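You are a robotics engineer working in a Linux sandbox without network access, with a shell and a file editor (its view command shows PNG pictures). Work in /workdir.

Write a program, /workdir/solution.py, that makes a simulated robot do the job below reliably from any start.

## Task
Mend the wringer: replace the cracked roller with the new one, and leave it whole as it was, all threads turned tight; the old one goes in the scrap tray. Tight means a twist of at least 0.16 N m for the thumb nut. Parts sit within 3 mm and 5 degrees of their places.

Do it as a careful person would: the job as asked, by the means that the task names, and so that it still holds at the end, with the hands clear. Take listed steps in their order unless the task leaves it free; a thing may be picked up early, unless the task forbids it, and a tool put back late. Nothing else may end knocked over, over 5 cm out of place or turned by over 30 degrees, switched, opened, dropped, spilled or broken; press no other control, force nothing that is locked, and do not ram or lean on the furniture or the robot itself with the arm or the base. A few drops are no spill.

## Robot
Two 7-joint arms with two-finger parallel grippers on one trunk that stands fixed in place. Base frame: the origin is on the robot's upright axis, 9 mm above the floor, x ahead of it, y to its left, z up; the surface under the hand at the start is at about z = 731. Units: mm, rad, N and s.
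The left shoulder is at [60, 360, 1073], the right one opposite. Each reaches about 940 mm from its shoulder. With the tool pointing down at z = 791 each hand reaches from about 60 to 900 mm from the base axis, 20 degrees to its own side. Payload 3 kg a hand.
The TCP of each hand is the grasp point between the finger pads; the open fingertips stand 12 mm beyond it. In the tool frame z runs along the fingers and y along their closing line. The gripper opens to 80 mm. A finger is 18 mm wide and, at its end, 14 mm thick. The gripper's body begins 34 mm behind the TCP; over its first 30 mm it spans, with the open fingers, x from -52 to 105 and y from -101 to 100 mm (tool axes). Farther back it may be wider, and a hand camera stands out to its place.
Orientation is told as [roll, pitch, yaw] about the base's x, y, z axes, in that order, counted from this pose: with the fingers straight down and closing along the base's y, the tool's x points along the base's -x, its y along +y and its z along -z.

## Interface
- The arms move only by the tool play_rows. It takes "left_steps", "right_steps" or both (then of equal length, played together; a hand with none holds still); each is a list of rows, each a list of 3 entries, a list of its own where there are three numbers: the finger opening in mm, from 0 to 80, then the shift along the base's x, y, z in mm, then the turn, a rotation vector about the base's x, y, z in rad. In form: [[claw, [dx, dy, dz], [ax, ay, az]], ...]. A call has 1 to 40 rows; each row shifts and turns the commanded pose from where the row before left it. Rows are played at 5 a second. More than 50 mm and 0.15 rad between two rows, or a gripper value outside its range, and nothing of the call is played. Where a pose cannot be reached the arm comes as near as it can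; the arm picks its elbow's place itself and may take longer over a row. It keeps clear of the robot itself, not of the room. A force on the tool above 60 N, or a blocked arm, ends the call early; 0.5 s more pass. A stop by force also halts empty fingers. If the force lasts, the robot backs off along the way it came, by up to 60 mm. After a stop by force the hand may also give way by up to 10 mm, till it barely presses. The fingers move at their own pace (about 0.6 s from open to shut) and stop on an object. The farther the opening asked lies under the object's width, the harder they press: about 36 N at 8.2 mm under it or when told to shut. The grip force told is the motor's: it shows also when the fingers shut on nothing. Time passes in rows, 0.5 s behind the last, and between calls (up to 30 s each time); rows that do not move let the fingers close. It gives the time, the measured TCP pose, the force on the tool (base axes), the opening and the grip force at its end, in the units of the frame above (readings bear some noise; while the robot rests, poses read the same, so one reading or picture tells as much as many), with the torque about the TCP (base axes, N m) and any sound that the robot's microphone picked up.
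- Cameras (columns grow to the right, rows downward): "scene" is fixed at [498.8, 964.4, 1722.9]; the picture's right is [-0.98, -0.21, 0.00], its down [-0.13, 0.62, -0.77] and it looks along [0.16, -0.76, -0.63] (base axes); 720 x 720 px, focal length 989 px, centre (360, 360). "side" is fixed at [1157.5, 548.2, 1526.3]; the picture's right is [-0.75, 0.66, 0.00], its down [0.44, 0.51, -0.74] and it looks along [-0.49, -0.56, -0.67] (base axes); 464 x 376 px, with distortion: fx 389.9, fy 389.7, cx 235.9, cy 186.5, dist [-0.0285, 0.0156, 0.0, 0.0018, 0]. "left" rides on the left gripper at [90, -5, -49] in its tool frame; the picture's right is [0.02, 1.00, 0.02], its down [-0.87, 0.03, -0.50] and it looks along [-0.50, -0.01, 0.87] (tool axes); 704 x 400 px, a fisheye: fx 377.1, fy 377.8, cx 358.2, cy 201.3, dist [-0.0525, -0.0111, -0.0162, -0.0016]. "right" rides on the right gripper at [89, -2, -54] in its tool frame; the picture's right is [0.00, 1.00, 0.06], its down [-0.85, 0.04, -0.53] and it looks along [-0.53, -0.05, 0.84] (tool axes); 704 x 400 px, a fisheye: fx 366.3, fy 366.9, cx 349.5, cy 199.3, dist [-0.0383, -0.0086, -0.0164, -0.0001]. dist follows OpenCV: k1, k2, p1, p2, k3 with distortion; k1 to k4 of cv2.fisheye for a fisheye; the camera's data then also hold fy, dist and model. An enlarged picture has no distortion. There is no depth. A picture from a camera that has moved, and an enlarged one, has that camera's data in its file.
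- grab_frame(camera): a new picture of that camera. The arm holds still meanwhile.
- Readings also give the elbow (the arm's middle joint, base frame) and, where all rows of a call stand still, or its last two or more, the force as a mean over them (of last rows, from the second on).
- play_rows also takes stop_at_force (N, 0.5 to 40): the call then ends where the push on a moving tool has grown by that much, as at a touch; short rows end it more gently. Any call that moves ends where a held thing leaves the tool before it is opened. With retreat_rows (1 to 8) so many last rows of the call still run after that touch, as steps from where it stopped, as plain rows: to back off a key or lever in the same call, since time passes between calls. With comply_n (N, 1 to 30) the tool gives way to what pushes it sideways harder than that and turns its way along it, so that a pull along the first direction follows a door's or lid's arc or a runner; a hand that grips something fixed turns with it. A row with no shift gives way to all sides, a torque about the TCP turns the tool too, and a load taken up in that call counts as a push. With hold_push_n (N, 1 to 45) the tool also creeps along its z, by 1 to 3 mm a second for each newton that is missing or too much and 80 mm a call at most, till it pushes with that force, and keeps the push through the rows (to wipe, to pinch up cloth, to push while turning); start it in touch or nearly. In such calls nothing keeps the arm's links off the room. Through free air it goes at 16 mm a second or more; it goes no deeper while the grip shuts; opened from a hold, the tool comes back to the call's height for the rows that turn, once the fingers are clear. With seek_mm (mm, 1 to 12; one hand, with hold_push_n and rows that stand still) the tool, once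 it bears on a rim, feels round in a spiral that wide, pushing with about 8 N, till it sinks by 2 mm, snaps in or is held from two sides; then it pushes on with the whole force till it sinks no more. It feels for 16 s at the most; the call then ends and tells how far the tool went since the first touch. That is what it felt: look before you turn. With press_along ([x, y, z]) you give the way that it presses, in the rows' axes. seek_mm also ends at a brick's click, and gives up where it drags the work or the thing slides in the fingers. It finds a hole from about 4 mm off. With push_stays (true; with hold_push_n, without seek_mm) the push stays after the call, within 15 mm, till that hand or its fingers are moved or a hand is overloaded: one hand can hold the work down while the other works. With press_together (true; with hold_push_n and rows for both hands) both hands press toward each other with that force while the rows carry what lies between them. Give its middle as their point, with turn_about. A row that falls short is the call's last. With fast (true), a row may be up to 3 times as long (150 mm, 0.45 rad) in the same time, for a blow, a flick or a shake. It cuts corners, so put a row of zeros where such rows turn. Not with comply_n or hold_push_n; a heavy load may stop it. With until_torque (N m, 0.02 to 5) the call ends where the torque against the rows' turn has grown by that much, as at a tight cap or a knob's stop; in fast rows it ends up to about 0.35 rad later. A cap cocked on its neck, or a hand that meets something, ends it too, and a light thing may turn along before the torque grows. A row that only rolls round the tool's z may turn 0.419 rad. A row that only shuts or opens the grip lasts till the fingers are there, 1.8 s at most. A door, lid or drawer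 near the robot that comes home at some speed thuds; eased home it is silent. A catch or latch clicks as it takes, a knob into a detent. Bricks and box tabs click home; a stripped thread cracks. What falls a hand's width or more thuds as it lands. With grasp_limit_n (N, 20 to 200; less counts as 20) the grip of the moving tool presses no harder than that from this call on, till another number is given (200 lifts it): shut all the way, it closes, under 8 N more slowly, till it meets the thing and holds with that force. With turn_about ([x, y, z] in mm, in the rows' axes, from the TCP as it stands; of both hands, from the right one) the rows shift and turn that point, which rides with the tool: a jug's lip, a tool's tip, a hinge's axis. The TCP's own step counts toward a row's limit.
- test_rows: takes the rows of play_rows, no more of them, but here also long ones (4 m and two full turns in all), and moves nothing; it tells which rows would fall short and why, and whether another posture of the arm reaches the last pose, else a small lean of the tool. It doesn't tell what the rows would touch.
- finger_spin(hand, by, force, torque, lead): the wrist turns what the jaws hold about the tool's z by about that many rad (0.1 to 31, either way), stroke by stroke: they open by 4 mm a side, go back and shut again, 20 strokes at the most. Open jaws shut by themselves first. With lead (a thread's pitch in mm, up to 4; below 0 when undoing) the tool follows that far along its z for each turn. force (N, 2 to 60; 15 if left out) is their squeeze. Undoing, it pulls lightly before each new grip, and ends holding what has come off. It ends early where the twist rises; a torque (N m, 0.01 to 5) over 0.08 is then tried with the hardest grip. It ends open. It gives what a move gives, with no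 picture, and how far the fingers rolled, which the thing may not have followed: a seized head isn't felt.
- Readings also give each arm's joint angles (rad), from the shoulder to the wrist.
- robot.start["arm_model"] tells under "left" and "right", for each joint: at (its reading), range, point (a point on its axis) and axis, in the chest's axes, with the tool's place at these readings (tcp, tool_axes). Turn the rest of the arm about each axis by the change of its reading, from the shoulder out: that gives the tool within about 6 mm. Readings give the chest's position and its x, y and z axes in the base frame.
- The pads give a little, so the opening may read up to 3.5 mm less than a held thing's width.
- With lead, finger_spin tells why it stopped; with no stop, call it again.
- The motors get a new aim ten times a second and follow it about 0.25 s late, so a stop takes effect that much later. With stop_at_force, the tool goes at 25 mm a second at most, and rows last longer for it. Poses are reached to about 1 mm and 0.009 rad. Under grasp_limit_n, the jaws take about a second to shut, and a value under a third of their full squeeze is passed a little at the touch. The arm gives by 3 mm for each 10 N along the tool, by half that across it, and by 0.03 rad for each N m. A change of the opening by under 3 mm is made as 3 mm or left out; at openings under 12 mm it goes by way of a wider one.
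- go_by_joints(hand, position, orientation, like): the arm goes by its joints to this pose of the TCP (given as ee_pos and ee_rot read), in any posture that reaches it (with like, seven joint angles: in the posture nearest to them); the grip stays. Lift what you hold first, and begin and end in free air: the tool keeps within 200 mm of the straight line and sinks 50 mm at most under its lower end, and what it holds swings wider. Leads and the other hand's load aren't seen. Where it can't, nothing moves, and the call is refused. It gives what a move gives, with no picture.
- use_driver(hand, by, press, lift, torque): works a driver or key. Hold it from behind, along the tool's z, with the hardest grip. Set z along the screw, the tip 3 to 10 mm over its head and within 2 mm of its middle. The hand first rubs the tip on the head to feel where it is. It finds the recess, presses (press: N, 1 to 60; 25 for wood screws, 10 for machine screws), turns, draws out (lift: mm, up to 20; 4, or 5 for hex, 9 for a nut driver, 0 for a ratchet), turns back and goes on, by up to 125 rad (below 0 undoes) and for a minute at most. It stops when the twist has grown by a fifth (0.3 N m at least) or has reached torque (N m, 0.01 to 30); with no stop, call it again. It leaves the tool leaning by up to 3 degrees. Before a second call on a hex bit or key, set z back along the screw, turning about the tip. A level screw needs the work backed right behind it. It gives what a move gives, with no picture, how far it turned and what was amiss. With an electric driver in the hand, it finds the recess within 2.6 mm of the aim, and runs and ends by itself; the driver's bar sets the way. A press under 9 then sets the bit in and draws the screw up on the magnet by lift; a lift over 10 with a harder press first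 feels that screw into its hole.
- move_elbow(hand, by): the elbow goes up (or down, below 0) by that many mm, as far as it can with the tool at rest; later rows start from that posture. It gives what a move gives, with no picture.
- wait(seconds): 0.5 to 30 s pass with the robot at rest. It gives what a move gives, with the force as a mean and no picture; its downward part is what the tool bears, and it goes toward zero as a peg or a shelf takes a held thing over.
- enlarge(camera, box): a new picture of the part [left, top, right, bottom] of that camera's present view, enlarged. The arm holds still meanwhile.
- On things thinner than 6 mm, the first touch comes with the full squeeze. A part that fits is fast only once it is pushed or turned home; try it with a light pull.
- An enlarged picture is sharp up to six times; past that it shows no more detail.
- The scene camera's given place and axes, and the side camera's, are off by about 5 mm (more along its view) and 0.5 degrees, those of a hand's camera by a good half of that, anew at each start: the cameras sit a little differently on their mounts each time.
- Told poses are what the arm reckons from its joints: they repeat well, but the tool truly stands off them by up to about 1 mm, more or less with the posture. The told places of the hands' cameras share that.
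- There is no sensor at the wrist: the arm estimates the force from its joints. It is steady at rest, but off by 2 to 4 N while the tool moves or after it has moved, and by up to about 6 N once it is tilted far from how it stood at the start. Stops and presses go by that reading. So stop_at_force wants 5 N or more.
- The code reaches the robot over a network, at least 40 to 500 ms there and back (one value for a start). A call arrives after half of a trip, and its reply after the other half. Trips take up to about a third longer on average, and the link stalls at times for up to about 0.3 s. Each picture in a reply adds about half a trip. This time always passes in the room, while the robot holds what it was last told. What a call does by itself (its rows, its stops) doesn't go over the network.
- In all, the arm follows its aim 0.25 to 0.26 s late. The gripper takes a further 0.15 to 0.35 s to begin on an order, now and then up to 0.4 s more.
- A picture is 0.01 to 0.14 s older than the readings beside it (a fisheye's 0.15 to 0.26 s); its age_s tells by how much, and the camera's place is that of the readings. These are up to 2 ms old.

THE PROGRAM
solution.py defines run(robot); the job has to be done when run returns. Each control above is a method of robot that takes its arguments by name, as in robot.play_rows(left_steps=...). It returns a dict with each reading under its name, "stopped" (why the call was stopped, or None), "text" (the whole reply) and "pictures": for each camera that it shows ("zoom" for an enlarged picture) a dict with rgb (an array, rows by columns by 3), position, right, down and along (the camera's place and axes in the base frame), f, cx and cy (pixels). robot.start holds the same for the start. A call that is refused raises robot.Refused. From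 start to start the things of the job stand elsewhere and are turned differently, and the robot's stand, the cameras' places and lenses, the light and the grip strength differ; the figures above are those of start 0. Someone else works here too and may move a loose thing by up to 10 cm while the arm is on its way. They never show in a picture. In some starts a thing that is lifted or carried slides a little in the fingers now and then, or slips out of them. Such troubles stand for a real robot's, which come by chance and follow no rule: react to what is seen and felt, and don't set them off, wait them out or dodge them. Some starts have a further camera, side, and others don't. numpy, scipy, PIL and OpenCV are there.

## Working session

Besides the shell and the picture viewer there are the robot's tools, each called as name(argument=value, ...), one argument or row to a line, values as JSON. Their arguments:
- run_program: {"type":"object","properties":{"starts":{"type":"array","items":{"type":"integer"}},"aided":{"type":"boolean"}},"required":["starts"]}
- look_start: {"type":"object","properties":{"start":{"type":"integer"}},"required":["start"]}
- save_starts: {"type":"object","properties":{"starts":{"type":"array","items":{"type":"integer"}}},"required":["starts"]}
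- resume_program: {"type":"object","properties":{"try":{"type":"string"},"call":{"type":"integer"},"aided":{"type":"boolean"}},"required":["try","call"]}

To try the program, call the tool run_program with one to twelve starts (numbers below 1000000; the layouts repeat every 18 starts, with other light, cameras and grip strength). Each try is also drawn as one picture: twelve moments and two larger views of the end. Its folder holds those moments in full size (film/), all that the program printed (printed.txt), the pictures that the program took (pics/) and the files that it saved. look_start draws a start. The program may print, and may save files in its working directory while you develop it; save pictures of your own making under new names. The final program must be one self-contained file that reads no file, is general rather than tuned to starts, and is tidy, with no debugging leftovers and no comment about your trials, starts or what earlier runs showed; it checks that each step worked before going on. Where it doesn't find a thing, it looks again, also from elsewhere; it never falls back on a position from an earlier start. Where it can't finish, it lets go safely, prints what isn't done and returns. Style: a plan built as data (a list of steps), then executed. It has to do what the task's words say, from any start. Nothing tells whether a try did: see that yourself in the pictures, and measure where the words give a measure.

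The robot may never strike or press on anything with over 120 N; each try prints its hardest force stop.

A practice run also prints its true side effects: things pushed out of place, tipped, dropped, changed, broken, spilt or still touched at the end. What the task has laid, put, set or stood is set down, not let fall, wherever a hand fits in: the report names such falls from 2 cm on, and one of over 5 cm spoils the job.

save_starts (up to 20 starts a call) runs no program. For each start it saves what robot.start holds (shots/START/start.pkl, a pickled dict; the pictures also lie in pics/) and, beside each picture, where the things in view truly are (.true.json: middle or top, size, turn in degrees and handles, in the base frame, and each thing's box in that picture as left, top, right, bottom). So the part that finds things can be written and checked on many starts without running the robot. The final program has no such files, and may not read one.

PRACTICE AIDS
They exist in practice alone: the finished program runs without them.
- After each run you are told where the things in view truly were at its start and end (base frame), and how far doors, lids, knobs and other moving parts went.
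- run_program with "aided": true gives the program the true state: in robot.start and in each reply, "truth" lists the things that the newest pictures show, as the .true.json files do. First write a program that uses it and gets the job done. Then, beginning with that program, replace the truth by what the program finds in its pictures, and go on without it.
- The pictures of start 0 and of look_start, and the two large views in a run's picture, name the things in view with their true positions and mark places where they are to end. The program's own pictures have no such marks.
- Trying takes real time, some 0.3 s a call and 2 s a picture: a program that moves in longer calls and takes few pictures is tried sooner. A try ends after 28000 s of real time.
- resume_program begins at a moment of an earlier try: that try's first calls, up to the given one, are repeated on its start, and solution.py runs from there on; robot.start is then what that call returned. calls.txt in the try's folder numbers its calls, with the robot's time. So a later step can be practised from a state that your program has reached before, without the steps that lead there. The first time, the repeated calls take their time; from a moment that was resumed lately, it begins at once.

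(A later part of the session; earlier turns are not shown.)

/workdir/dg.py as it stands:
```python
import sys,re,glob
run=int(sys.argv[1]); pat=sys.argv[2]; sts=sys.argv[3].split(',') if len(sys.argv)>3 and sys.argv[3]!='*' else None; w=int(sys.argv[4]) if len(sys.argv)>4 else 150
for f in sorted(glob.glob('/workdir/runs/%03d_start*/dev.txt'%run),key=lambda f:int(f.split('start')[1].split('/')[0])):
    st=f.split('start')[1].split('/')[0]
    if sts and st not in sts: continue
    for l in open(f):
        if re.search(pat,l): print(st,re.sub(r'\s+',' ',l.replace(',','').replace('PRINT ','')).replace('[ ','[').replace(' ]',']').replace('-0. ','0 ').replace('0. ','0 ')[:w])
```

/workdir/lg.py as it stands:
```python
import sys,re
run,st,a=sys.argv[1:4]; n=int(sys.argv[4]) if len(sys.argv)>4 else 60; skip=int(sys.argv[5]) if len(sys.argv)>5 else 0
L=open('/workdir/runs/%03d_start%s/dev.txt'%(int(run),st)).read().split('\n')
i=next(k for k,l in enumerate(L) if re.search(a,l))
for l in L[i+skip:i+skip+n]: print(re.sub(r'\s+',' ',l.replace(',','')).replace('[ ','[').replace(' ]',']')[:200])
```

```bash
cd /workdir && python dg.py 18 'DROP|FOUND' '*' 150 | sed 's/\.0\b//g; s/\([0-9]\)\.[0-9][0-9]*/\1/g' | awk '{k=$1$2$3$4$6$7; if (k!=p) print; p=k}' | awk '{c[$1]++; if (c[$1]<=26) print}' | cut -c1-110
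```

```text
0 FOUND new roller True [345. 27. 19.] up 1 truth ([345 25 18] 15) 
0 DROP right nut [-87 116 97] 
0 FOUND right nut True [-86. 115. 6.] up 1 truth ([135 122 6] 0) ([-86 115 6] 0) 
0 DROP right nut [-88 116 47] 
0 FOUND right nut True [-89. 118. 6.] up 1 truth ([135 122 6] 0) ([-89 118 6] 0) 
0 DROP new roller [104 8 233] 
0 FOUND new roller False [86. 6. 19.] up 1 truth ([789 875 -721] 110) 
0 FOUND new roller True [-192. -134. 17.] up 1 truth ([789 875 -721] 110) 
0 FOUND new roller True [-197. -137. 22.] up 1 truth ([789 875 -721] 110) 
0 FOUND new roller True [-198. -137. 22.] up 1 truth ([789 875 -721] 110) 
0 FOUND new roller True [-197. -137. 23.] up 1 truth ([789 875 -721] 110) 
0 FOUND new roller True [-198. -137. 22.] up 1 truth ([789 875 -721] 110) 
0 FOUND new roller True [-200 -140 25.] up 1 truth ([789 875 -721] 110) 
2 FOUND new roller True [347. 130 22.] up 1 truth ([348 131 19] 23) 
2 DROP right nut [-119 32 228] 
2 FOUND right nut False [-120 33. 6.] up 1 truth ([138 124 6] 0) ([-128 785 -671] 90) 
6 FOUND new roller True [311. 180 24.] up 1 truth ([310 181 24] 0) 
6 DROP left nut [205 33 228] 
6 FOUND left nut True [194. 28. 6.] up 1 truth ([193 28 6] 0) ([-141 0 177] 0) 
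6 FOUND left nut True [188. 1. 6.] up 1 truth 
6 DROP left nut [222 9 227] 
6 FOUND left nut True [206. 35. 6.] up 1 truth ([205 33 6] 180) ([-141 0 177] 0) 
6 DROP right block [-111 0 200] 
6 DROP bar [-18 -1 198] 
6 DROP bar [0 0 202] 
6 DROP right nut [-68 124 226] 
6 FOUND right nut True [-67. 120 6.] up 1 truth 
6 DROP right nut [-127 20 225] 
6 FOUND right nut False [-128. 20 6.] up 1 truth 
7 FOUND new roller True [209. 126. 26.] up 1 truth ([209 126 26] 1) 
7 DROP left nut [270 -18 164] 
7 FOUND left nut True [270 -18. 6.] up 1 truth ([270 -18 7] 0) ([-151 -0 190] 0) 
7 DROP right nut [-150 0 234] 
7 DROP right nut [-151 0 232] 
7 DROP right block [-299 1 154] 
7 FOUND right block True [-374. 12. 14.] up 0 truth ([119 -2 145] 3) ([-374 14 15] 90) 
7 DROP right block [-373 13 149] 
7 FOUND right block True [-374. 15. 14.] up 0 truth ([119 -2 145] 3) ([-374 17 15] 90) 
7 FOUND right block True [-347. 14. 14.] up 0 truth ([119 -2 145] 3) ([-348 16 15] 90) 
7 FOUND right block True [25. 157. 24.] up 1 truth ([119 -2 145] 3) ([23 159 25] 0) 
7 DROP bar [0 -0 220] 
7 DROP bar [1 -0 212] 
7 DROP left nut [149 -1 214] 
7 FOUND left nut True [113. -107. 6.] up 1 truth ([113 -106 7] 0) ([-151 -0 190] 0) 
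10 FOUND new roller True [277. 122. 18.] up 1 truth ([276 122 18] 15) 
10 DROP left nut [114 56 230] 
10 FOUND left nut True [118. 130 6.] up 1 truth ([116 129 6] 180) ([-143 0 181] 0) 
10 DROP left nut [80 127 19] 
10 FOUND left nut True [78. 129. 6.] up 1 truth ([76 126 6] 180) ([-143 0 181] 0) 
10 DROP right nut [-64 119 187] 
10 FOUND right nut True [-62. 118. 6.] up 1 truth 
10 DROP left block [7 131 256] 
10 FOUND left block True [101. 69. 13.] up 0 truth 
10 DROP left block [-6 175 254] 
10 FOUND left block True [-75. 179. 13.] up 0 truth 
10 FOUND left block True [14. 171. 13.] up 0 truth 
10 FOUND left block True [6. 110 23.] up 1 truth 
10 DROP right block [-201 14 260] 
10 FOUND right block True [-268. 18. 23.] up 1 truth 
10 DROP right block [-287 24 128] 
10 FOUND right block True [-321. 13. 13.] up 0 truth 
10 FOUND right block True [5. 106. 23.] up 1 truth 
10 DROP bar [368 7 33] 
10 FOUND bar True [368. 10 7.] up 1 truth 
10 FOUND bar True [369. 9. 7.] up 1 truth 
10 FOUND bar True [369. 10 7.] up 1 truth 
10 DROP bar [206 5 230] 
10 FOUND bar True [329. -19. 7.] up 1 truth 
10 FOUND bar True [328. -18. 7.] up 1 truth 
12 FOUND new roller True [377. 14. 23.] up 1 truth ([375 14 23] 13) 
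12 DROP left nut [135. 97 231] 
12 FOUND left nut True [140 84. 6.] up 1 truth ([138 84 6] 0) ([-144 0 182] 0) 
12 DROP bar [215 158 72] 
12 FOUND bar True [180 170 7.] up 1 truth ([179 169 7] 0) 
12 DROP bar [216 156 17] 
12 FOUND bar True [180 169. 7.] up 1 truth ([179 169 7] 0) 
12 DROP new roller [0 1 189] 
12 FOUND new roller True [72. -56. 23.] up 1 truth ([15 93 48] 158) 
13 FOUND new roller True [281. 194. 24.] up 1 truth ([281 196 24] 1) 
13 DROP left nut [237 59 61] 
13 FOUND left nut True [239. 59. 6.] up 1 truth ([238 60 6] 0) ([-141 0 177] 0) 
13 DROP left nut [238 60 226] 
13 FOUND left nut True [240 59. 6.] up 1 truth ([239 60 6] 0) ([-141 0 177] 0) 
13 DROP right nut [-57 130 119] 
13 FOUND right nut True [-56. 129. 6.] up 1 truth ([239 61 6] 0) ([-57 129 6] 0) 
13 DROP right nut [-56 130 76] 
13 FOUND right nut True [-56. 129. 6.] up 1 truth ([239 61 6] 0) ([-57 131 6] 0) 
13 DROP bar [61 160 24] 
13 DROP right block [135 108 129] 
13 FOUND right block True [-93. 171. 13.] up 0 truth ([111 1 134] 1) ([-95 173 13] 90) 
13 FOUND right block True [316. 72. 13.] up 0 truth ([111 1 134] 1) ([315 73 13] 90) 
13 DROP right block [345 66. 245] 
13 FOUND right block True [295. 109. 13.] up 0 truth ([111 1 134] 1) ([293 111 13] 90) 
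13 FOUND right block True [331. 73. 13.] up 0 truth ([111 1 134] 1) ([329 74 13] 90) 
13 FOUND right block True [400 78. 22.] up 1 truth ([111 1 134] 1) ([400 80 22] 0) 
13 DROP left block [111 0 201] 
17 FOUND new roller True [275. 45. 25.] up 1 truth ([275 44 24] 1) 
17 DROP left nut [83 83 232] 
17 FOUND left nut True [101. 71. 6.] up 1 truth ([99 69 6] 180) ([-144 -0 180] 0) 
17 DROP left nut [101 129 231] 
17 FOUND left nut True [96. 72. 6.] up 1 truth 
17 DROP right nut [-115 38 230] 
17 FOUND right nut True [-143. 111. 6.] up 1 truth ([98 134 6] 180) ([-140 112 6] 180) 
17 FOUND right nut True [-142. 111. 6.] up 1 truth ([98 134 6] 180) ([-140 112 6] 180) 
17 FOUND right nut True [-143. 111. 6.] up 1 truth ([98 134 6] 180) ([-140 112 6] 180) 
17 FOUND right nut True [-142. 111. 6.] up 1 truth ([98 134 6] 180) ([-140 112 6] 180) 
17 FOUND right nut True [-143. 111. 6.] up 1 truth ([98 134 6] 180) ([-140 112 6] 180) 
17 FOUND right nut True [-142. 111. 6.] up 1 truth ([98 134 6] 180) ([-140 112 6] 180) 
17 FOUND right nut True [-143. 111. 6.] up 1 truth ([98 134 6] 180) ([-140 112 6] 180) 
17 FOUND right nut True [-142. 111. 6.] up 1 truth ([98 134 6] 180) ([-140 112 6] 180) 
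17 FOUND right nut True [-143. 111. 6.] up 1 truth ([98 134 6] 180) ([-140 112 6] 180) 
17 FOUND right nut True [-142. 111. 6.] up 1 truth ([98 134 6] 180) ([-140 112 6] 180) 
17 FOUND right nut True [-143. 111. 6.] up 1 truth ([98 134 6] 180) ([-140 112 6] 180) 
17 FOUND right nut True [-142. 111. 6.] up 1 truth ([98 134 6] 180) ([-140 112 6] 180) 
17 FOUND right nut True [-143. 111. 6.] up 1 truth ([98 134 6] 180) ([-140 112 6] 180) 
17 FOUND right nut True [-142. 111. 6.] up 1 truth ([98 134 6] 180) ([-140 112 6] 180) 
17 FOUND right nut True [-143. 111. 6.] up 1 truth ([98 134 6] 180) ([-140 112 6] 180) 
17 FOUND right nut True [-142. 111. 6.] up 1 truth ([98 134 6] 180) ([-140 112 6] 180) 
17 FOUND right nut True [-143. 111. 6.] up 1 truth ([98 134 6] 180) ([-140 112 6] 180) 
17 FOUND right nut True [-142. 111. 6.] up 1 truth ([98 134 6] 180) ([-140 112 6] 180) 
17 FOUND right nut True [-143. 111. 6.] up 1 truth ([98 134 6] 180) ([-140 112 6] 180) 
```

```bash
cd /workdir
python lg.py 18 7 'DROP left nut \[149' 60 | grep -v 'q=0.[01]' | cut -c1-235 | head -34; echo; python lg.py 18 10 'STEP install bar' 60 | grep -v 'FIT\|FOUND' | cut -c1-125 | head -36
```

```text
DROP left nut [149.99 -1.88 214.01]
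 c522 t1117.6 l 3 _play2 [766.1 163.1 945.0] [0.004 0.002 -1.181] F [-1.5 -1.1 -0.5] Tz 0.15 w 0.0 39.8
PRINT run down left nut: it slipped out of the fingers
 c523 t1119.1 l 2 _play2 [766.1 163.1 945.1] [0.004 0.002 -1.181] F [-1.5 -1.1 -0.4] Tz 0.16 w 14.0 0.0
 c524 t1121.7 l 9 _play2 [766.2 163.2 985.1] [0.004 0.002 -1.181] F [-1.0 -0.5 0.0] Tz 0.06 w 14.0 0.1
 c525 t1126.4 l 16 _play2 [764.5 163.6 962.9] [0.002 0.005 3.136] F [-2.0 -0.3 1.0] Tz 0.16 w 44.0 0.1
 c526 t1127.6 l 2 _play2 [764.3 163.6 962.6] [0.0 0.004 3.138] F [-2.0 -0.3 0.7] Tz 0.13 w 44.0 0.0
 c527 t1129.5 l 6 _play2 [764.9 164.0 938.1] [0.002 0.006 3.138] F [-1.8 1.4 3.4] Tz 0.15 w 44.0 0.1
 c528 t1133.0 l 11 _play2 [764.6 164.3 938.3] [0.007 -0.002 1.04] F [-3.8 2.7 1.3] Tz -0.08 w 7.2 52.3 heard: thud
PRINT run down left nut: the left nut is not between the fingers
 c529 t1135.0 l 2 _play2 [764.6 164.4 938.4] [0.007 -0.002 1.042] F [-0.6 -0.3 0.4] Tz 0.12 w 21.0 0.1
 c530 t1137.5 l 9 _play2 [764.7 163.4 977.9] [0.007 -0.002 1.042] F [-0.4 -0.3 -1.1] Tz -0.05 w 21.0 0.1
 c531 t1141.7 l 12 _play2 [651.9 190.7 982.0] [0.003 -0.003 -0.269] F [0.3 0.7 0.0] Tz 0.21 w 79.5 0.1
 c537 t1147.2 l 6 _play2 [561.4 60.6 981.7] [0.007 0.002 -0.522] F [0.2 0.7 0.7] Tz -0.04 w 79.5 0.0
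 c539 t1149.4 l 1 _play2 [562.2 61.0 984.0] [0.0 -0.005 -0.531] F [-0.2 0.4 1.1] Tz -0.1 w 79.5 0.1
 c545 t1155.7 l 12 _play2 [399.4 470.1 1082.6] [0.0 -0.002 -0.004] F [-1.3 -0.2 -0.8] Tz 0.11 w 79.5 0.1
 c546 t1158.8 r 9 _play2 [649.9 -302.9 988.3] [-0.002 0.0 0.059] F [0.5 -1.4 1.1] Tz 0.06 w 80.0 0.0
 c552 t1164.5 r 7 _play2 [676.2 -498.8 988.4] [0.0 -0.002 -0.258] F [-0.3 0.3 1.1] Tz 0.17 w 80.0 0.1
 c558 t1170.6 r 10 _play2 [824.8 -220.3 988.0] [0.0 -0.002 0.152] F [0.4 -2.2 -0.5] Tz 0.11 w 80.0 0.0
 c564 t1177.4 r 13 _play2 [400.2 -468.3 1083.7] [0.0 -0.003 0.002] F [1.4 -0.5 -0.7] Tz 0.1 w 80.0 0.2
 c566 t1179.6 r 1 _play2 [399.9 -470.2 1082.8] [-0.002 -0.001 0.002] F [0.8 0.3 0.8] Tz 0.1 w 80.0 0.0
 c567 t1182.9 l 12 _play2 [788.8 280.8 982.9] [0.002 -0.002 -0.105] F [-0.9 0.6 -0.3] Tz 0.15 w 79.5 0.0
FIT 136 fit_lying left nut q=0.64 d=[-1.84 3.48 0.] [0. 0. 0.] at [873.16 133.48 739.43] err [0.16 -0.52 -0.55] tilt 0 yaw 31.0/0 0.1s
FOUND left nut True [113. -107. 6.] up 1.0 truth ([113.0 -106.0 7.0] 0) ([-151.0 -0.0 190.0] 0)
CHOOSE_GRASP left nut left [0. 0. 8.72 0. -0.35 0.] True
 c571 t1191.1 l 24 _play2 [787.9 205.2 893.5] [-0.002 -0.349 -2.361] F [-2.8 -0.8 0.3] Tz 0.28 w 69.5 0.2
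FIT 137 fit_lying left nut q=0.69 d=[-2.71 1.49 0.] [0. 0. 0.] at [870.45 134.97 739.43] err [-2.55 0.97 -0.55] tilt 0 yaw 31.0/0 0.1s
 c574 t1195.4 l 14 _play2 [780.1 160.6 927.1] [-0.005 -0.332 -2.358] F [-2.1 1.3 4.8] Tz 0.21 w 45.5 0.2 stops so far: 1 the hardest at 73 N stopped in row 8 (left hand): the force on the tool passed 
PRINT run down left nut: the left hand was stopped on its way
 c576 t1198.2 l 2 _play2 [779.1 160.8 927.0] [-0.002 -0.333 -2.36] F [-1.0 1.5 -0.3] Tz 0.24 w 59.5 0.0 stops so far: 1 the hardest at 73 N
 c577 t1200.7 l 9 _play2 [774.8 162.9 966.3] [-0.002 -0.333 -2.36] F [-2.1 0.5 -0.7] Tz 0.11 w 59.5 0.1 stops so far: 1 the hardest at 73 N
CHOOSE_GRASP left nut left [0. 0. 8.72 0. -0.35 0.] True
 c578 t1203.2 l 8 _play2 [788.8 207.0 894.5] [0.009 -0.354 -2.363] F [-2.0 0.4 0.6] Tz 0.27 w 69.5 0.1 stops so far: 1 the hardest at 73 N
FIT 138 fit_lying left nut q=0.69 d=[-0.08 0.31 0.] [0. 0. 0.] at [870.36 135.28 739.43] err [-2.64 1.28 -0.55] tilt 0 yaw 31.0/0 0.1s

STEP install bar call 467 t 879.1
CHOOSE_GRASP bar left [0. 0. 7.57 0. 0. 3.14] True
 c468 t882.9 r 16 _play2 [399.7 -469.4 1082.8] [0.004 -0.002 0.0] F [-0.6 0.5 -1.1] Tz 0.13 w 40.4 0.1
 c469 t887.3 l 17 _play2 [693.0 515.0 797.6] [-0.003 -0.003 -1.258] F [1.4 -1.3 -0.8] Tz -0.06 w 70.4 0.0
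 c472 t890.4 l 3 _play2 [724.9 417.1 775.5] [-0.003 -0.003 -1.258] F [0.8 -0.2 0.1] Tz -0.1 w 46.4 0.0
 c473 t892.4 l 7 _play2 [724.8 416.5 748.1] [-0.003 -0.002 -1.258] F [1.2 -0.2 0.8] Tz 0.04 w 46.4 0.1
 c474 t893.9 l 2 _play2 [724.8 416.5 747.8] [-0.004 -0.004 -1.251] F [1.1 -0.8 0.9] Tz -0.08 w 29.8 36.4
 c476 t896.8 l 7 feel [725.1 417.1 767.2] [-0.004 -0.004 -1.251] F [0.8 0.1 -0.3] Tz -0.2 w 35.8 0.0
DROP bar [368.23 7.98 33.23]
 c477 t898.4 l 3 _play2 [725.1 417.1 767.2] [-0.004 -0.004 -1.251] F [0.8 0.0 -0.4] Tz -0.2 w 0.0 28.1
PRINT install bar: it slipped out of the fingers
 c478 t899.7 l 2 _play2 [725.1 417.1 767.2] [-0.004 -0.004 -1.251] F [1.0 0.1 -0.4] Tz -0.2 w 14.0 0.1
 c479 t902.1 l 9 _play2 [724.9 416.5 807.6] [-0.004 -0.004 -1.251] F [-0.6 -0.5 -1.9] Tz -0.31 w 14.0 0.1
 c480 t905.6 l 15 _play2 [589.2 375.9 976.9] [-0.002 -0.005 0.086] F [1.0 -1.9 -1.1] Tz -0.12 w 80.0 0.0
 c482 t907.4 l 1 _play2 [588.5 375.4 978.9] [-0.002 0.002 0.084] F [0.7 -1.2 -1.9] Tz -0.23 w 80.0 0.1
CHOOSE_GRASP bar left [0. 0. 7.57 0. 0. 3.14] True
 c486 t913.7 l 18 _play2 [688.3 516.1 798.5] [0.0 0.003 -1.231] F [1.8 0.1 0.2] Tz -0.1 w 70.0 0.0
 c489 t917.1 l 3 _play2 [723.5 416.6 776.7] [0.0 0.005 -1.231] F [1.5 -0.2 -2.8] Tz -0.17 w 46.0 0.1
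 c490 t919.8 l 7 _play2 [724.0 415.3 749.0] [0.0 0.005 -1.231] F [-0.3 0.4 -1.9] Tz -0.18 w 46.0 0.0
 c491 t921.7 l 2 _play2 [724.0 415.1 748.9] [0.0 0.005 -1.231] F [-0.3 0.4 -1.8] Tz -0.19 w 29.6 35.8
 c493 t923.6 l 5 _play2 [724.3 415.6 768.7] [-0.002 0.005 -1.231] F [-0.2 -0.3 -3.7] Tz -0.21 w 29.6 35.7
 c494 t927.2 l 15 _play2 [769.9 93.9 965.1] [0.0 0.007 -1.426] F [0.7 0.7 -2.0] Tz -0.17 w 29.6 36.1 left hand out of reach a
 c496 t929.0 l 1 _play2 [769.9 93.8 965.1] [0.0 0.005 -1.428] F [0.4 0.8 -1.9] Tz -0.15 w 29.6 36.1 left hand out of reach ap
 c498 t930.8 l 1 _play2 [770.6 93.3 964.5] [0.0 0.005 -1.428] F [0.2 0.9 -1.7] Tz -0.16 w 29.6 35.8 left hand out of reach ap
PRINT install bar: the left hand cannot reach [776. 52. 957.]
 c500 t933.0 l 9 _play2 [770.6 94.7 972.8] [0.0 0.005 -1.419] F [-0.9 0.5 -1.6] Tz -0.15 w 29.6 35.9 left hand out of reach a
 c501 t936.7 l 16 _play2 [723.8 416.1 752.4] [0.002 0.002 -1.225] F [0.7 -0.6 -2.2] Tz 0.0 w 29.6 36.3
 c503 t938.5 l 1 _play2 [723.9 415.7 783.3] [0.0 0.003 -1.225] F [0.2 -0.6 -3.4] Tz -0.05 w 29.6 36.0
 c506 t941.0 l 3 _play2 [724.4 414.9 758.8] [0.0 0.002 -1.225] F [0.5 -0.7 -1.7] Tz 0.12 w 29.6 35.9
 c507 t943.8 l 12 _play2 [724.4 415.3 748.6] [0.0 0.005 -1.234] F [2.5 0.2 -1.5] Tz -0.12 w 29.6 36.7 stopped in row 11 (left
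SET_DOWN bar -0.3
 c509 t946.1 l 2 _play2 [724.4 415.3 748.6] [0.0 0.005 -1.234] F [2.4 0.3 -2.0] Tz -0.09 w 44.6 0.0
 c510 t947.1 l 2 _play2 [723.6 415.6 793.2] [0.0 0.005 -1.234] F [2.0 -0.9 -1.5] Tz -0.3 w 44.6 0.0
 c511 t950.6 l 15 _play2 [587.8 374.2 978.5] [-0.002 0.005 0.086] F [1.9 0.1 -0.4] Tz -0.05 w 79.6 0.0
CHOOSE_GRASP bar left [0. 0. 7.57 0. 0. 3.14] True
 c515 t957.1 l 18 _play2 [688.9 516.9 798.6] [0.0 0.003 -1.236] F [1.7 0.5 -1.2] Tz -0.06 w 69.6 0.1
```

```bash
cd /workdir && wc -l src/*.py && cat src/d_arm.py
```

```text
  130 src/a_geometry.py
  291 src/b_vision.py
   80 src/c_parts.py
  206 src/d_arm.py
  178 src/e_things.py
  659 src/f_job.py
   81 src/z_dev.py
 1625 total
# ---------------------------------------------------------------- the arms
# A hand's axes: the fingers point along -z and close along y; the camera sits on the side of -x.

FINGERTIP = 12.3
NEAREST, REACH = 340.0, 695.0
WRIST_RANGE = 2.6


def hand_blocks(opening):
    """Opposite corners of the fingers, the gripper's body, the camera and the wrist."""
    fingers = [([-9, y, -FINGERTIP], [9, y + 14, 34]) for y in (opening / 2, -opening / 2 - 14)]
    return [*fingers, ([-40, -101, 34], [40, 101, 120]), ([-107, -45, 48], [53, 45, 120]),
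            ([-62, -62, 120], [62, 62, 300])]


def lowest(hand, opening):
    """The height of the hand's lowest corner."""
    return min(apply(hand, box(*np.transpose(block)))[:, 2].min() for block in hand_blocks(opening))


def centred(pose, middle):
    """A part's pose in the hand, as flat fingers hold it: with its middle between them, and square to them."""
    across = pose[:3, np.abs(pose[1, :3]).argmax()]
    square = nudged(pose, np.r_[0, 0, 0, np.cross(across * np.sign(across[1]), Y)])
    return shift(y=-apply(square, middle)[1]) @ square


class Arm:
    def __init__(self, robot, name):
        self.robot, self.name = robot, name
        self.side = 1 if name == "left" else -1
        self.shoulder = np.add(robot.start["chest position"], [60, 360 * self.side, 0])
        self.home = shift(*self.shoulder) @ shift(NEAREST, 110 * self.side, 10)
        self.note(robot.start)
        self.aim = self.pose
        self.opening = 80.0
        self.load_width = None
        self.steady = True
        self.lens = robot.start["pictures"][name]
        self.mount = inv(self.pose) @ camera_pose(self.lens)
        self.correction, self.gauged = np.eye(4), False
        self.cast = None

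    def note(self, reply):
        self.pose = from_angles([*reply[f"{self.name}_ee_pos"], *reply[f"{self.name}_ee_rot"]])
        self.width = reply[f"{self.name}_grip_width"]
        self.twist = reply[f"{self.name}_torque"][2]

    def wrist(self, pose):
        """Where the forearm ends when the hand is in this pose."""
        top = apply(pose, 207 * UP)
        inward = np.cross(np.cross(pose[:3, 2], self.shoulder - top), pose[:3, 2])
        return top + 88 * inward / norm(inward)

    def stretch(self, pose):
        return norm(self.wrist(pose) - self.shoulder)

    def clearances(self, pose, opening, points):
        """How far each of the points is from the hand in this pose."""
        x, y, z = apply(inv(pose), points).T
        blocks = [np.max([x0 - x, x - x1, y0 - y, y - y1, z0 - z, z - z1], 0)
                  for (x0, y0, z0), (x1, y1, z1) in hand_blocks(opening)]
        return np.min([*blocks, norm(points - self.wrist(pose)) - 65], 0)

    def bearing(self, point):
        return np.arctan2(point[1] - self.shoulder[1], point[0] - self.shoulder[0])

    def middle_yaw(self, point):
        """The hand's yaw at this point when the last joint is in the middle of its range."""
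        return self.bearing(point) - self.side * np.pi / 4

    def wound(self, pose):
        return abs(wrap(heading(pose) - self.middle_yaw(place(pose))))

    def strain(self, pose):
        """0 for an easy pose, about 1 at the end of the arm's range, and more beyond it."""
        return max(0, self.stretch(pose) - REACH) / 15 + max(0, self.wound(pose) - WRIST_RANGE) / 0.2

    def effort(self, pose):
        """The cost of working in this pose; an arm whose camera is not gauged is a last resort."""
        return self.strain(pose) + self.stretch(pose) / 2000 + self.wound(pose) / 10 + 1.5 * (not self.gauged)

    def drawn_in(self, pose):
        """The pose, moved toward the shoulder as far as it is out of reach."""
        back = max(0, self.stretch(pose) - REACH - 5)
        return shift(*apply(turn(z=self.bearing(place(pose))), -back * X)) @ pose

    def angles(self, pose):
        roll, pitch, yaw = Rotation.from_matrix(pose[:3, :3]).as_euler("xyz")
        middle = self.middle_yaw(place(pose))
        return np.r_[place(pose), roll, pitch, middle + wrap(yaw - middle)]

    def path(self, targets, pace):
        poses, last = [], self.angles(self.aim)
        for end in map(self.angles, targets):
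            count = int(max(norm(end[:3] - last[:3]) / pace, np.abs(end[3:] - last[3:]).sum() / 0.145)) + 1
            poses += [from_angles(values) for values in np.linspace(last, end, count + 1)[1:]]
            last = end
        return poses

    def rows(self, poses):
        steps = map(gap, poses, poses[1:])
        return [[float(self.opening), step[:3].tolist(), step[3:].tolist()] for step in steps]

    def play(self, poses, **options):
        """Play one row for each pose. Tells whether all of them were played."""
        for first in range(0, len(poses), 40):
            batch = [self.aim, *poses[first:first + 40]]
            reply = self.robot.play_rows(**{f"{self.name}_steps": self.rows(batch)}, **options)
            self.aim = batch[-1]
            self.note(reply)
            self.steady = False
            if reply["stopped"]:
                self.aim = self.pose
                self.pause()
            self.check_load()
            if reply["stopped"]:
                return False
        return True

    def check_load(self):
        if self.load_width and self.width < self.load_width - 5:
            self.load_width = None
            raise Trouble("it slipped out of the fingers")

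    def pause(self):
        if not self.steady:
            self.note(self.robot.wait(seconds=0.5))
            self.steady = True

    def move(self, *targets, pace=45.0):
        """Go through free air, and see to it that the hand arrives."""
        for _ in range(3):
            if not self.play(self.path(targets, pace)):
                raise Trouble(f"the {self.name} hand was stopped on its way")
            if self.in_step():
                return
            targets = targets[-1:]
        if norm(place(self.pose) - place(targets[-1])) > 4:
            raise Trouble(f"the {self.name} hand cannot reach {place(targets[-1]).round()}")

    def in_step(self):
        """Whether the free hand stands where it was sent. If not, go on from where it stands."""
        miss = gap(self.aim, self.pose)
        if norm(miss[:3]) < 1.6 and norm(miss[3:]) < 0.016:
            return True
        self.pause()
        self.aim = self.pose
        return False

    def route(self, target, level):
        """Up to the level, across, and down to the target, in short steps at the end."""
        rise = max(level - target[2, 3], 0)
        stops = [at_height(self.aim, max(level, self.aim[2, 3])), raised(target, rise)]
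        stops += [raised(target, z) for z in (48, 36, 24, 12) if z < rise]
        return [*map(self.drawn_in, stops), target]

    def reaches(self, *targets):
        poses = [self.aim] + self.path(targets, 80)
        poses = [poses[int(n)] for n in np.linspace(0, len(poses) - 1, min(len(poses), 40))]
        reply = self.robot.test_rows(**{f"{self.name}_steps": self.rows(poses)})
        return "fall short" not in reply["text"]

    def feel(self, *targets, force=8.0, pace=5.0):
        """Move till something is touched. Tells whether something was."""
        return not self.play(self.path(targets, pace), stop_at_force=force)

    def hover(self, target, height):
        """Go to that height over the target. Gives the aim that makes up for the arm's sideways lag there."""
        self.move(raised(target, height), pace=12)
        return nudged(target, gap(self.pose, self.aim) * [1, 1, 0, 1, 1, 1])

    def lower(self, target):
        """Come down till something bears the hand, gently near the target. Tells whether something does."""
        heights = [*np.arange(self.aim[2, 3] - target[2, 3] - 1, 4, -3), *np.arange(3, -5, -1.2), -7, -10, -13]
        return self.feel(*[raised(target, z) for z in heights], force=7)

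    def jaws(self, opening, **options):
        self.opening = opening
        self.load_width = None
        self.play([self.aim] * 2, **options)
        self.steady = True

    def screens(self):
        """What the hand hides from its own camera: the two fingers and the gripper's body."""
        inner = self.width / 2
        fingers = [np.vstack([box([-10, 10], [s * (inner - 0.5), s * (inner + 15)], [-13.3, 8]),
                              box([-12, 12], [s * (inner + 8), s * (inner + 30)], [30, 45])]) for s in (-1, 1)]
        return [apply(self.pose, corners) for corners in [*fingers, box([-33, 50], [-100, 0, 100], [33, 45])]]

    def glance(self):
        """The hand camera's whole picture."""
        self.pause()
        return View(self.robot.grab_frame(camera=self.name)["pictures"][self.name], self.correction, self.screens())

    def look(self, points):
        """A square of the hand camera's picture around the points, enlarged."""
        self.pause()
        size = np.array(self.lens["rgb"].shape[1::-1])
        pixels = np.clip(to_pixels(self.lens, apply(inv(self.pose @ self.mount @ self.correction), points)), 0, size)
        side = int(np.clip(np.ptp(pixels, axis=0).max(), 100, size.min()))
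        left, top = np.clip((pixels.min(0) + pixels.max(0) - side) / 2, 0, size - side).astype(int).tolist()
        reply = self.robot.enlarge(camera=self.name, box=[left, top, left + side, top + side])
        return View(reply["pictures"]["zoom"], self.correction, self.screens(), self.cast)
```

```bash
cd /workdir && cat src/e_things.py
```

```text
# ---------------------------------------------------------------- the things

LEVEL = freedoms([X, Y], [UP])
QUARTERS = np.arange(4) * np.pi / 2


class Part:
    """A thing with a shape and a pose; one that belongs in the wringer also has a seat and an arm that serves it."""

    round = False           # about its z
    end = 0.0               # how far from the middle its end is, if the hand that holds it cannot see that far
    entry = 0.0             # how far over its seat it enters its guides
    rests = (np.eye(4),)    # the ways in which it can lie on the bench, the proper one first

    def __init__(self, name, shape, scale, seat=None):
        self.name, self.shape, self.scale = name, shape.scaled(scale), scale
        self.end, self.entry = self.end * scale, self.entry * scale
        self.seat = self.pose = seat
        self.seated = seat is not None
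        self.handled = False    # it has been out of its seat
        self.astray = False     # it may not lie as its pose says
        self.width = self.shape.high[1] - self.shape.low[1]
        self.foot = -self.shape.low[2]
        self.arm = self.grasp = None
        self.failures = []

    def girth(self, grasp):
        """Its width between the fingers."""
        return np.ptp(self.shape.corners @ grasp[:3, 1])

    def symmetries(self):
        """Turns that leave the part as it is."""
        return [np.eye(4)]

    def lookalikes(self):
        """The turns among which a picture has to decide when the part is found lying about."""
        return [np.eye(4)]

    def patch(self):
        """The level, length and width of the patch of colour that it makes on the bench."""
        length, width, height = np.ptp(self.shape.solids[0], axis=0)
        return height / 2, length, width

    def resting(self, point, turned, z):
        """The pose in which the part, so turned, rests on the level z with its middle over the point."""
        pose = shift(*point) @ turned @ shift(*-self.shape.middle)
        return raised(pose, z - apply(pose, self.shape.corners)[:, 2].min())


class Nut(Part):
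    round = True
    entry = 7.0

    def __init__(self, *args):
        super().__init__(*args)
        self.tight = shift(*place(self.seat))
        self.turns = self.thread = 0.0      # turns from tight: now, and where it comes off

    def undone(self, turns):
        return raised(self.tight, np.clip(turns, 0, THREAD_TURNS) * THREAD_PITCH * self.scale)

    def symmetries(self):
        return [turn(z=yaw) for yaw in np.arange(16) * np.pi / 8]

    def grasps(self, pose):
        """Poses of the hand on the part, each with a cost; leaning the hand gains reach."""
        return [(2 * lean, shift(z=NUT_TOP * self.scale + 2.5 + 5 * lean) @ turn(y=-lean)) for lean in (0, 0.35)]


class Block(Part):
    entry = 23.0
    rests = (np.eye(4), turn(y=np.pi / 2), turn(x=np.pi / 2))

    def lookalikes(self):
        return [turn(z=yaw) @ rest for rest in self.rests for yaw in QUARTERS]

    def patch(self):
        return self.scale * np.array([18, 44, 32])

    def grasps(self, pose):
        if pose[2, 2] > 0.5:
            return [(lean, turn(z=yaw) @ shift(z=8 * self.scale + up) @ turn(y=-lean))
                    for yaw in QUARTERS[::2] for lean, up in ((0, 1), (0.15, 3.5), (0.35, 2))]
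        # A toppled block is gripped aslant, to stand it up; or from above, to lay it where that can be done.
        aslant = [(0, shift(-4.5, 0, 2.3) @ turn(y=-0.7)), (0.2, shift(4.5, 0, 1.5) @ turn(y=1.05))]
        above = [(cost, shift(4.5, 0, z * self.scale) @ turn(y=np.pi / 2) @ turn(z=yaw) @ turn(y=lean))
                 for yaw, z in zip(QUARTERS, (0, -16, 0, -16)) for cost, lean in ((1.5, 0), (1.8, -0.45), (1.8, 0.5))]
        return [(cost, turn(z=yaw) @ grasp) for yaw in QUARTERS for cost, grasp in aslant + above
                if (pose @ turn(z=yaw) @ grasp)[2, 2] > 0.5]


class Bar(Part):
    end = 170.0
    entry = 28.0

    def grasps(self, pose):
        return [(lean + along / 150, turn(z=yaw) @ shift(-along, 0, 7.5 * self.scale + 0.5) @ turn(y=-lean))
                for yaw in QUARTERS[::2] for lean in (0, 0.08, 0.15) for along in (0, 20, 40)]


class Roller(Part):
    end = 100.0
    entry = 33.0

    def symmetries(self):
        return [turn(z=yaw) @ turn(x=roll) for yaw in QUARTERS[::2] for roll in np.linspace(-0.65, 0.65, 11)]

    def grasps(self, pose):
        return [(cost + abs(along) / 40, shift(along, 0, 3) @ turn(y=lean))
                for cost, lean in ((0, 0.08), (0.7, -0.18), (0.8, 0.3)) for along in (0, -18, 18, -36, 36)]


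class Wringer:
    def __init__(self, pose, scale):
        self.pose, self.scale = pose, scale
        self.bench = pose[2, 3]
        self.top = self.bench + STUD_TOP * scale
        self.posts = [self.points([solid + s * STUD_X * X]) for s in (-1, 1)
                      for solid in (drum(4.8, POST_TOP, STUD_TOP, 0), drum(10.4, 100, POST_TOP, 0))]
        side = np.vstack([cloud([112, -42 + 0.18 * z, z], [128, 42 - 0.18 * z, z]) for z in range(10, 155, 12)]
                         + [tube(10.4, 10, POST_TOP) + STUD_X * X, tube(4, POST_TOP, STUD_TOP) + STUD_X * X])
        along_x = turn(y=np.pi / 2)
        lower_roller = apply(shift(z=ROLLER_Z - 40) @ along_x, tube(20, -100, 100))
        crank = cloud([-170, -14, 60], [-160, 14, 138]), apply(shift(z=125) @ along_x, tube(12, -235, -165))
        self.bulk = self.points([side, side * [-1, 1, 1], cloud([-182, -54, 9], [182, 54, 9]), lower_roller, *crank])
        self.plan = apply(inv(pose), FLOOR_PLAN)
        self.surroundings = (np.abs(self.plan[..., :2] - [0, 45]) < [700, 195]).all(-1)

    def ground(self, point):
        """The height of what a thing lies on at this point: the wringer's base or the bench."""
        on_base = (np.abs(apply(inv(self.pose), point)[:2]) / self.scale < [BASE_LENGTH / 2, BASE_WIDTH / 2]).all()
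        return self.bench + on_base * BASE_HEIGHT * self.scale

    def points(self, groups):
        return apply(self.pose, np.vstack(groups) * self.scale)

    def at(self, x, z):
        return self.pose @ shift(x * self.scale, 0, z * self.scale)

    def parts(self):
        k = self.scale
        parts = [Bar("bar", bar_shape(), k, self.at(0, BAR_Z)), Part("tray", tray_shape(), k),
                 Roller("old roller", roller_shape(is_light_wood), k, self.at(0, ROLLER_Z)),
                 Roller("new roller", roller_shape(is_white), k, self.at(0, ROLLER_Z))]
        for hand, s in zip(HANDS, (1, -1)):
            parts += [Nut(f"{hand} nut", nut_shape(), k, self.at(s * STUD_X, NUT_Z)),
                      Block(f"{hand} block", block_shape(), k, self.at(s * BLOCK_X, BLOCK_Z))]
        return {part.name: part for part in parts}


def gauge(sights, touches, rough):
    """The wringer and the errors of the hand cameras, from sights of its two nuts and a touch on each.

    A sight is (nut, hand, the camera's told pose, the nut's place in the camera's axes at the rough scale);
    a touch is (nut, the height of its top). Nuts and hands are counted left, right.
    """
    def unpack(values):
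        nuts = values[:6].reshape(2, 3)
        return nuts, norm(nuts[0] - nuts[1]) / (2 * STUD_X), [nudged(np.eye(4), e) for e in values[6:].reshape(2, 6)]

    def misses(values):
        nuts, scale, errors = unpack(values)
        out = [values[6:] / np.tile([2.5, 2.5, 6, 0.004, 0.004, 0.004], 2)]
        for nut, hand, told, seen in sights:
            expected, ray = apply(inv(told @ errors[hand]), nuts[nut]), seen / norm(seen)
            out += [np.cross(expected, ray) / 0.3, [(expected @ ray - norm(seen) * scale / rough.scale) / 1.0]]
        return np.concatenate(out + [[(nuts[nut, 2] + NUT_TOP * scale - top) / 0.15] for nut, top in touches])

    start = np.r_[place(rough.at(STUD_X, NUT_Z)), place(rough.at(-STUD_X, NUT_Z)), np.zeros(12)]
    best = least_squares(misses, start, x_scale="jac")
    nuts, scale, errors = unpack(best.x)
    along = nuts[0] - nuts[1]
    if np.abs(best.fun).max() > 8 or abs(along[2]) > 3 or not 0.8 < scale < 1.15:
        raise Trouble("the measures of the nuts do not agree")
    pose = shift(*nuts.mean(0)) @ shift(z=-NUT_Z * scale) @ turn(z=np.arctan2(along[1], along[0]))
    return Wringer(pose, scale), errors
```

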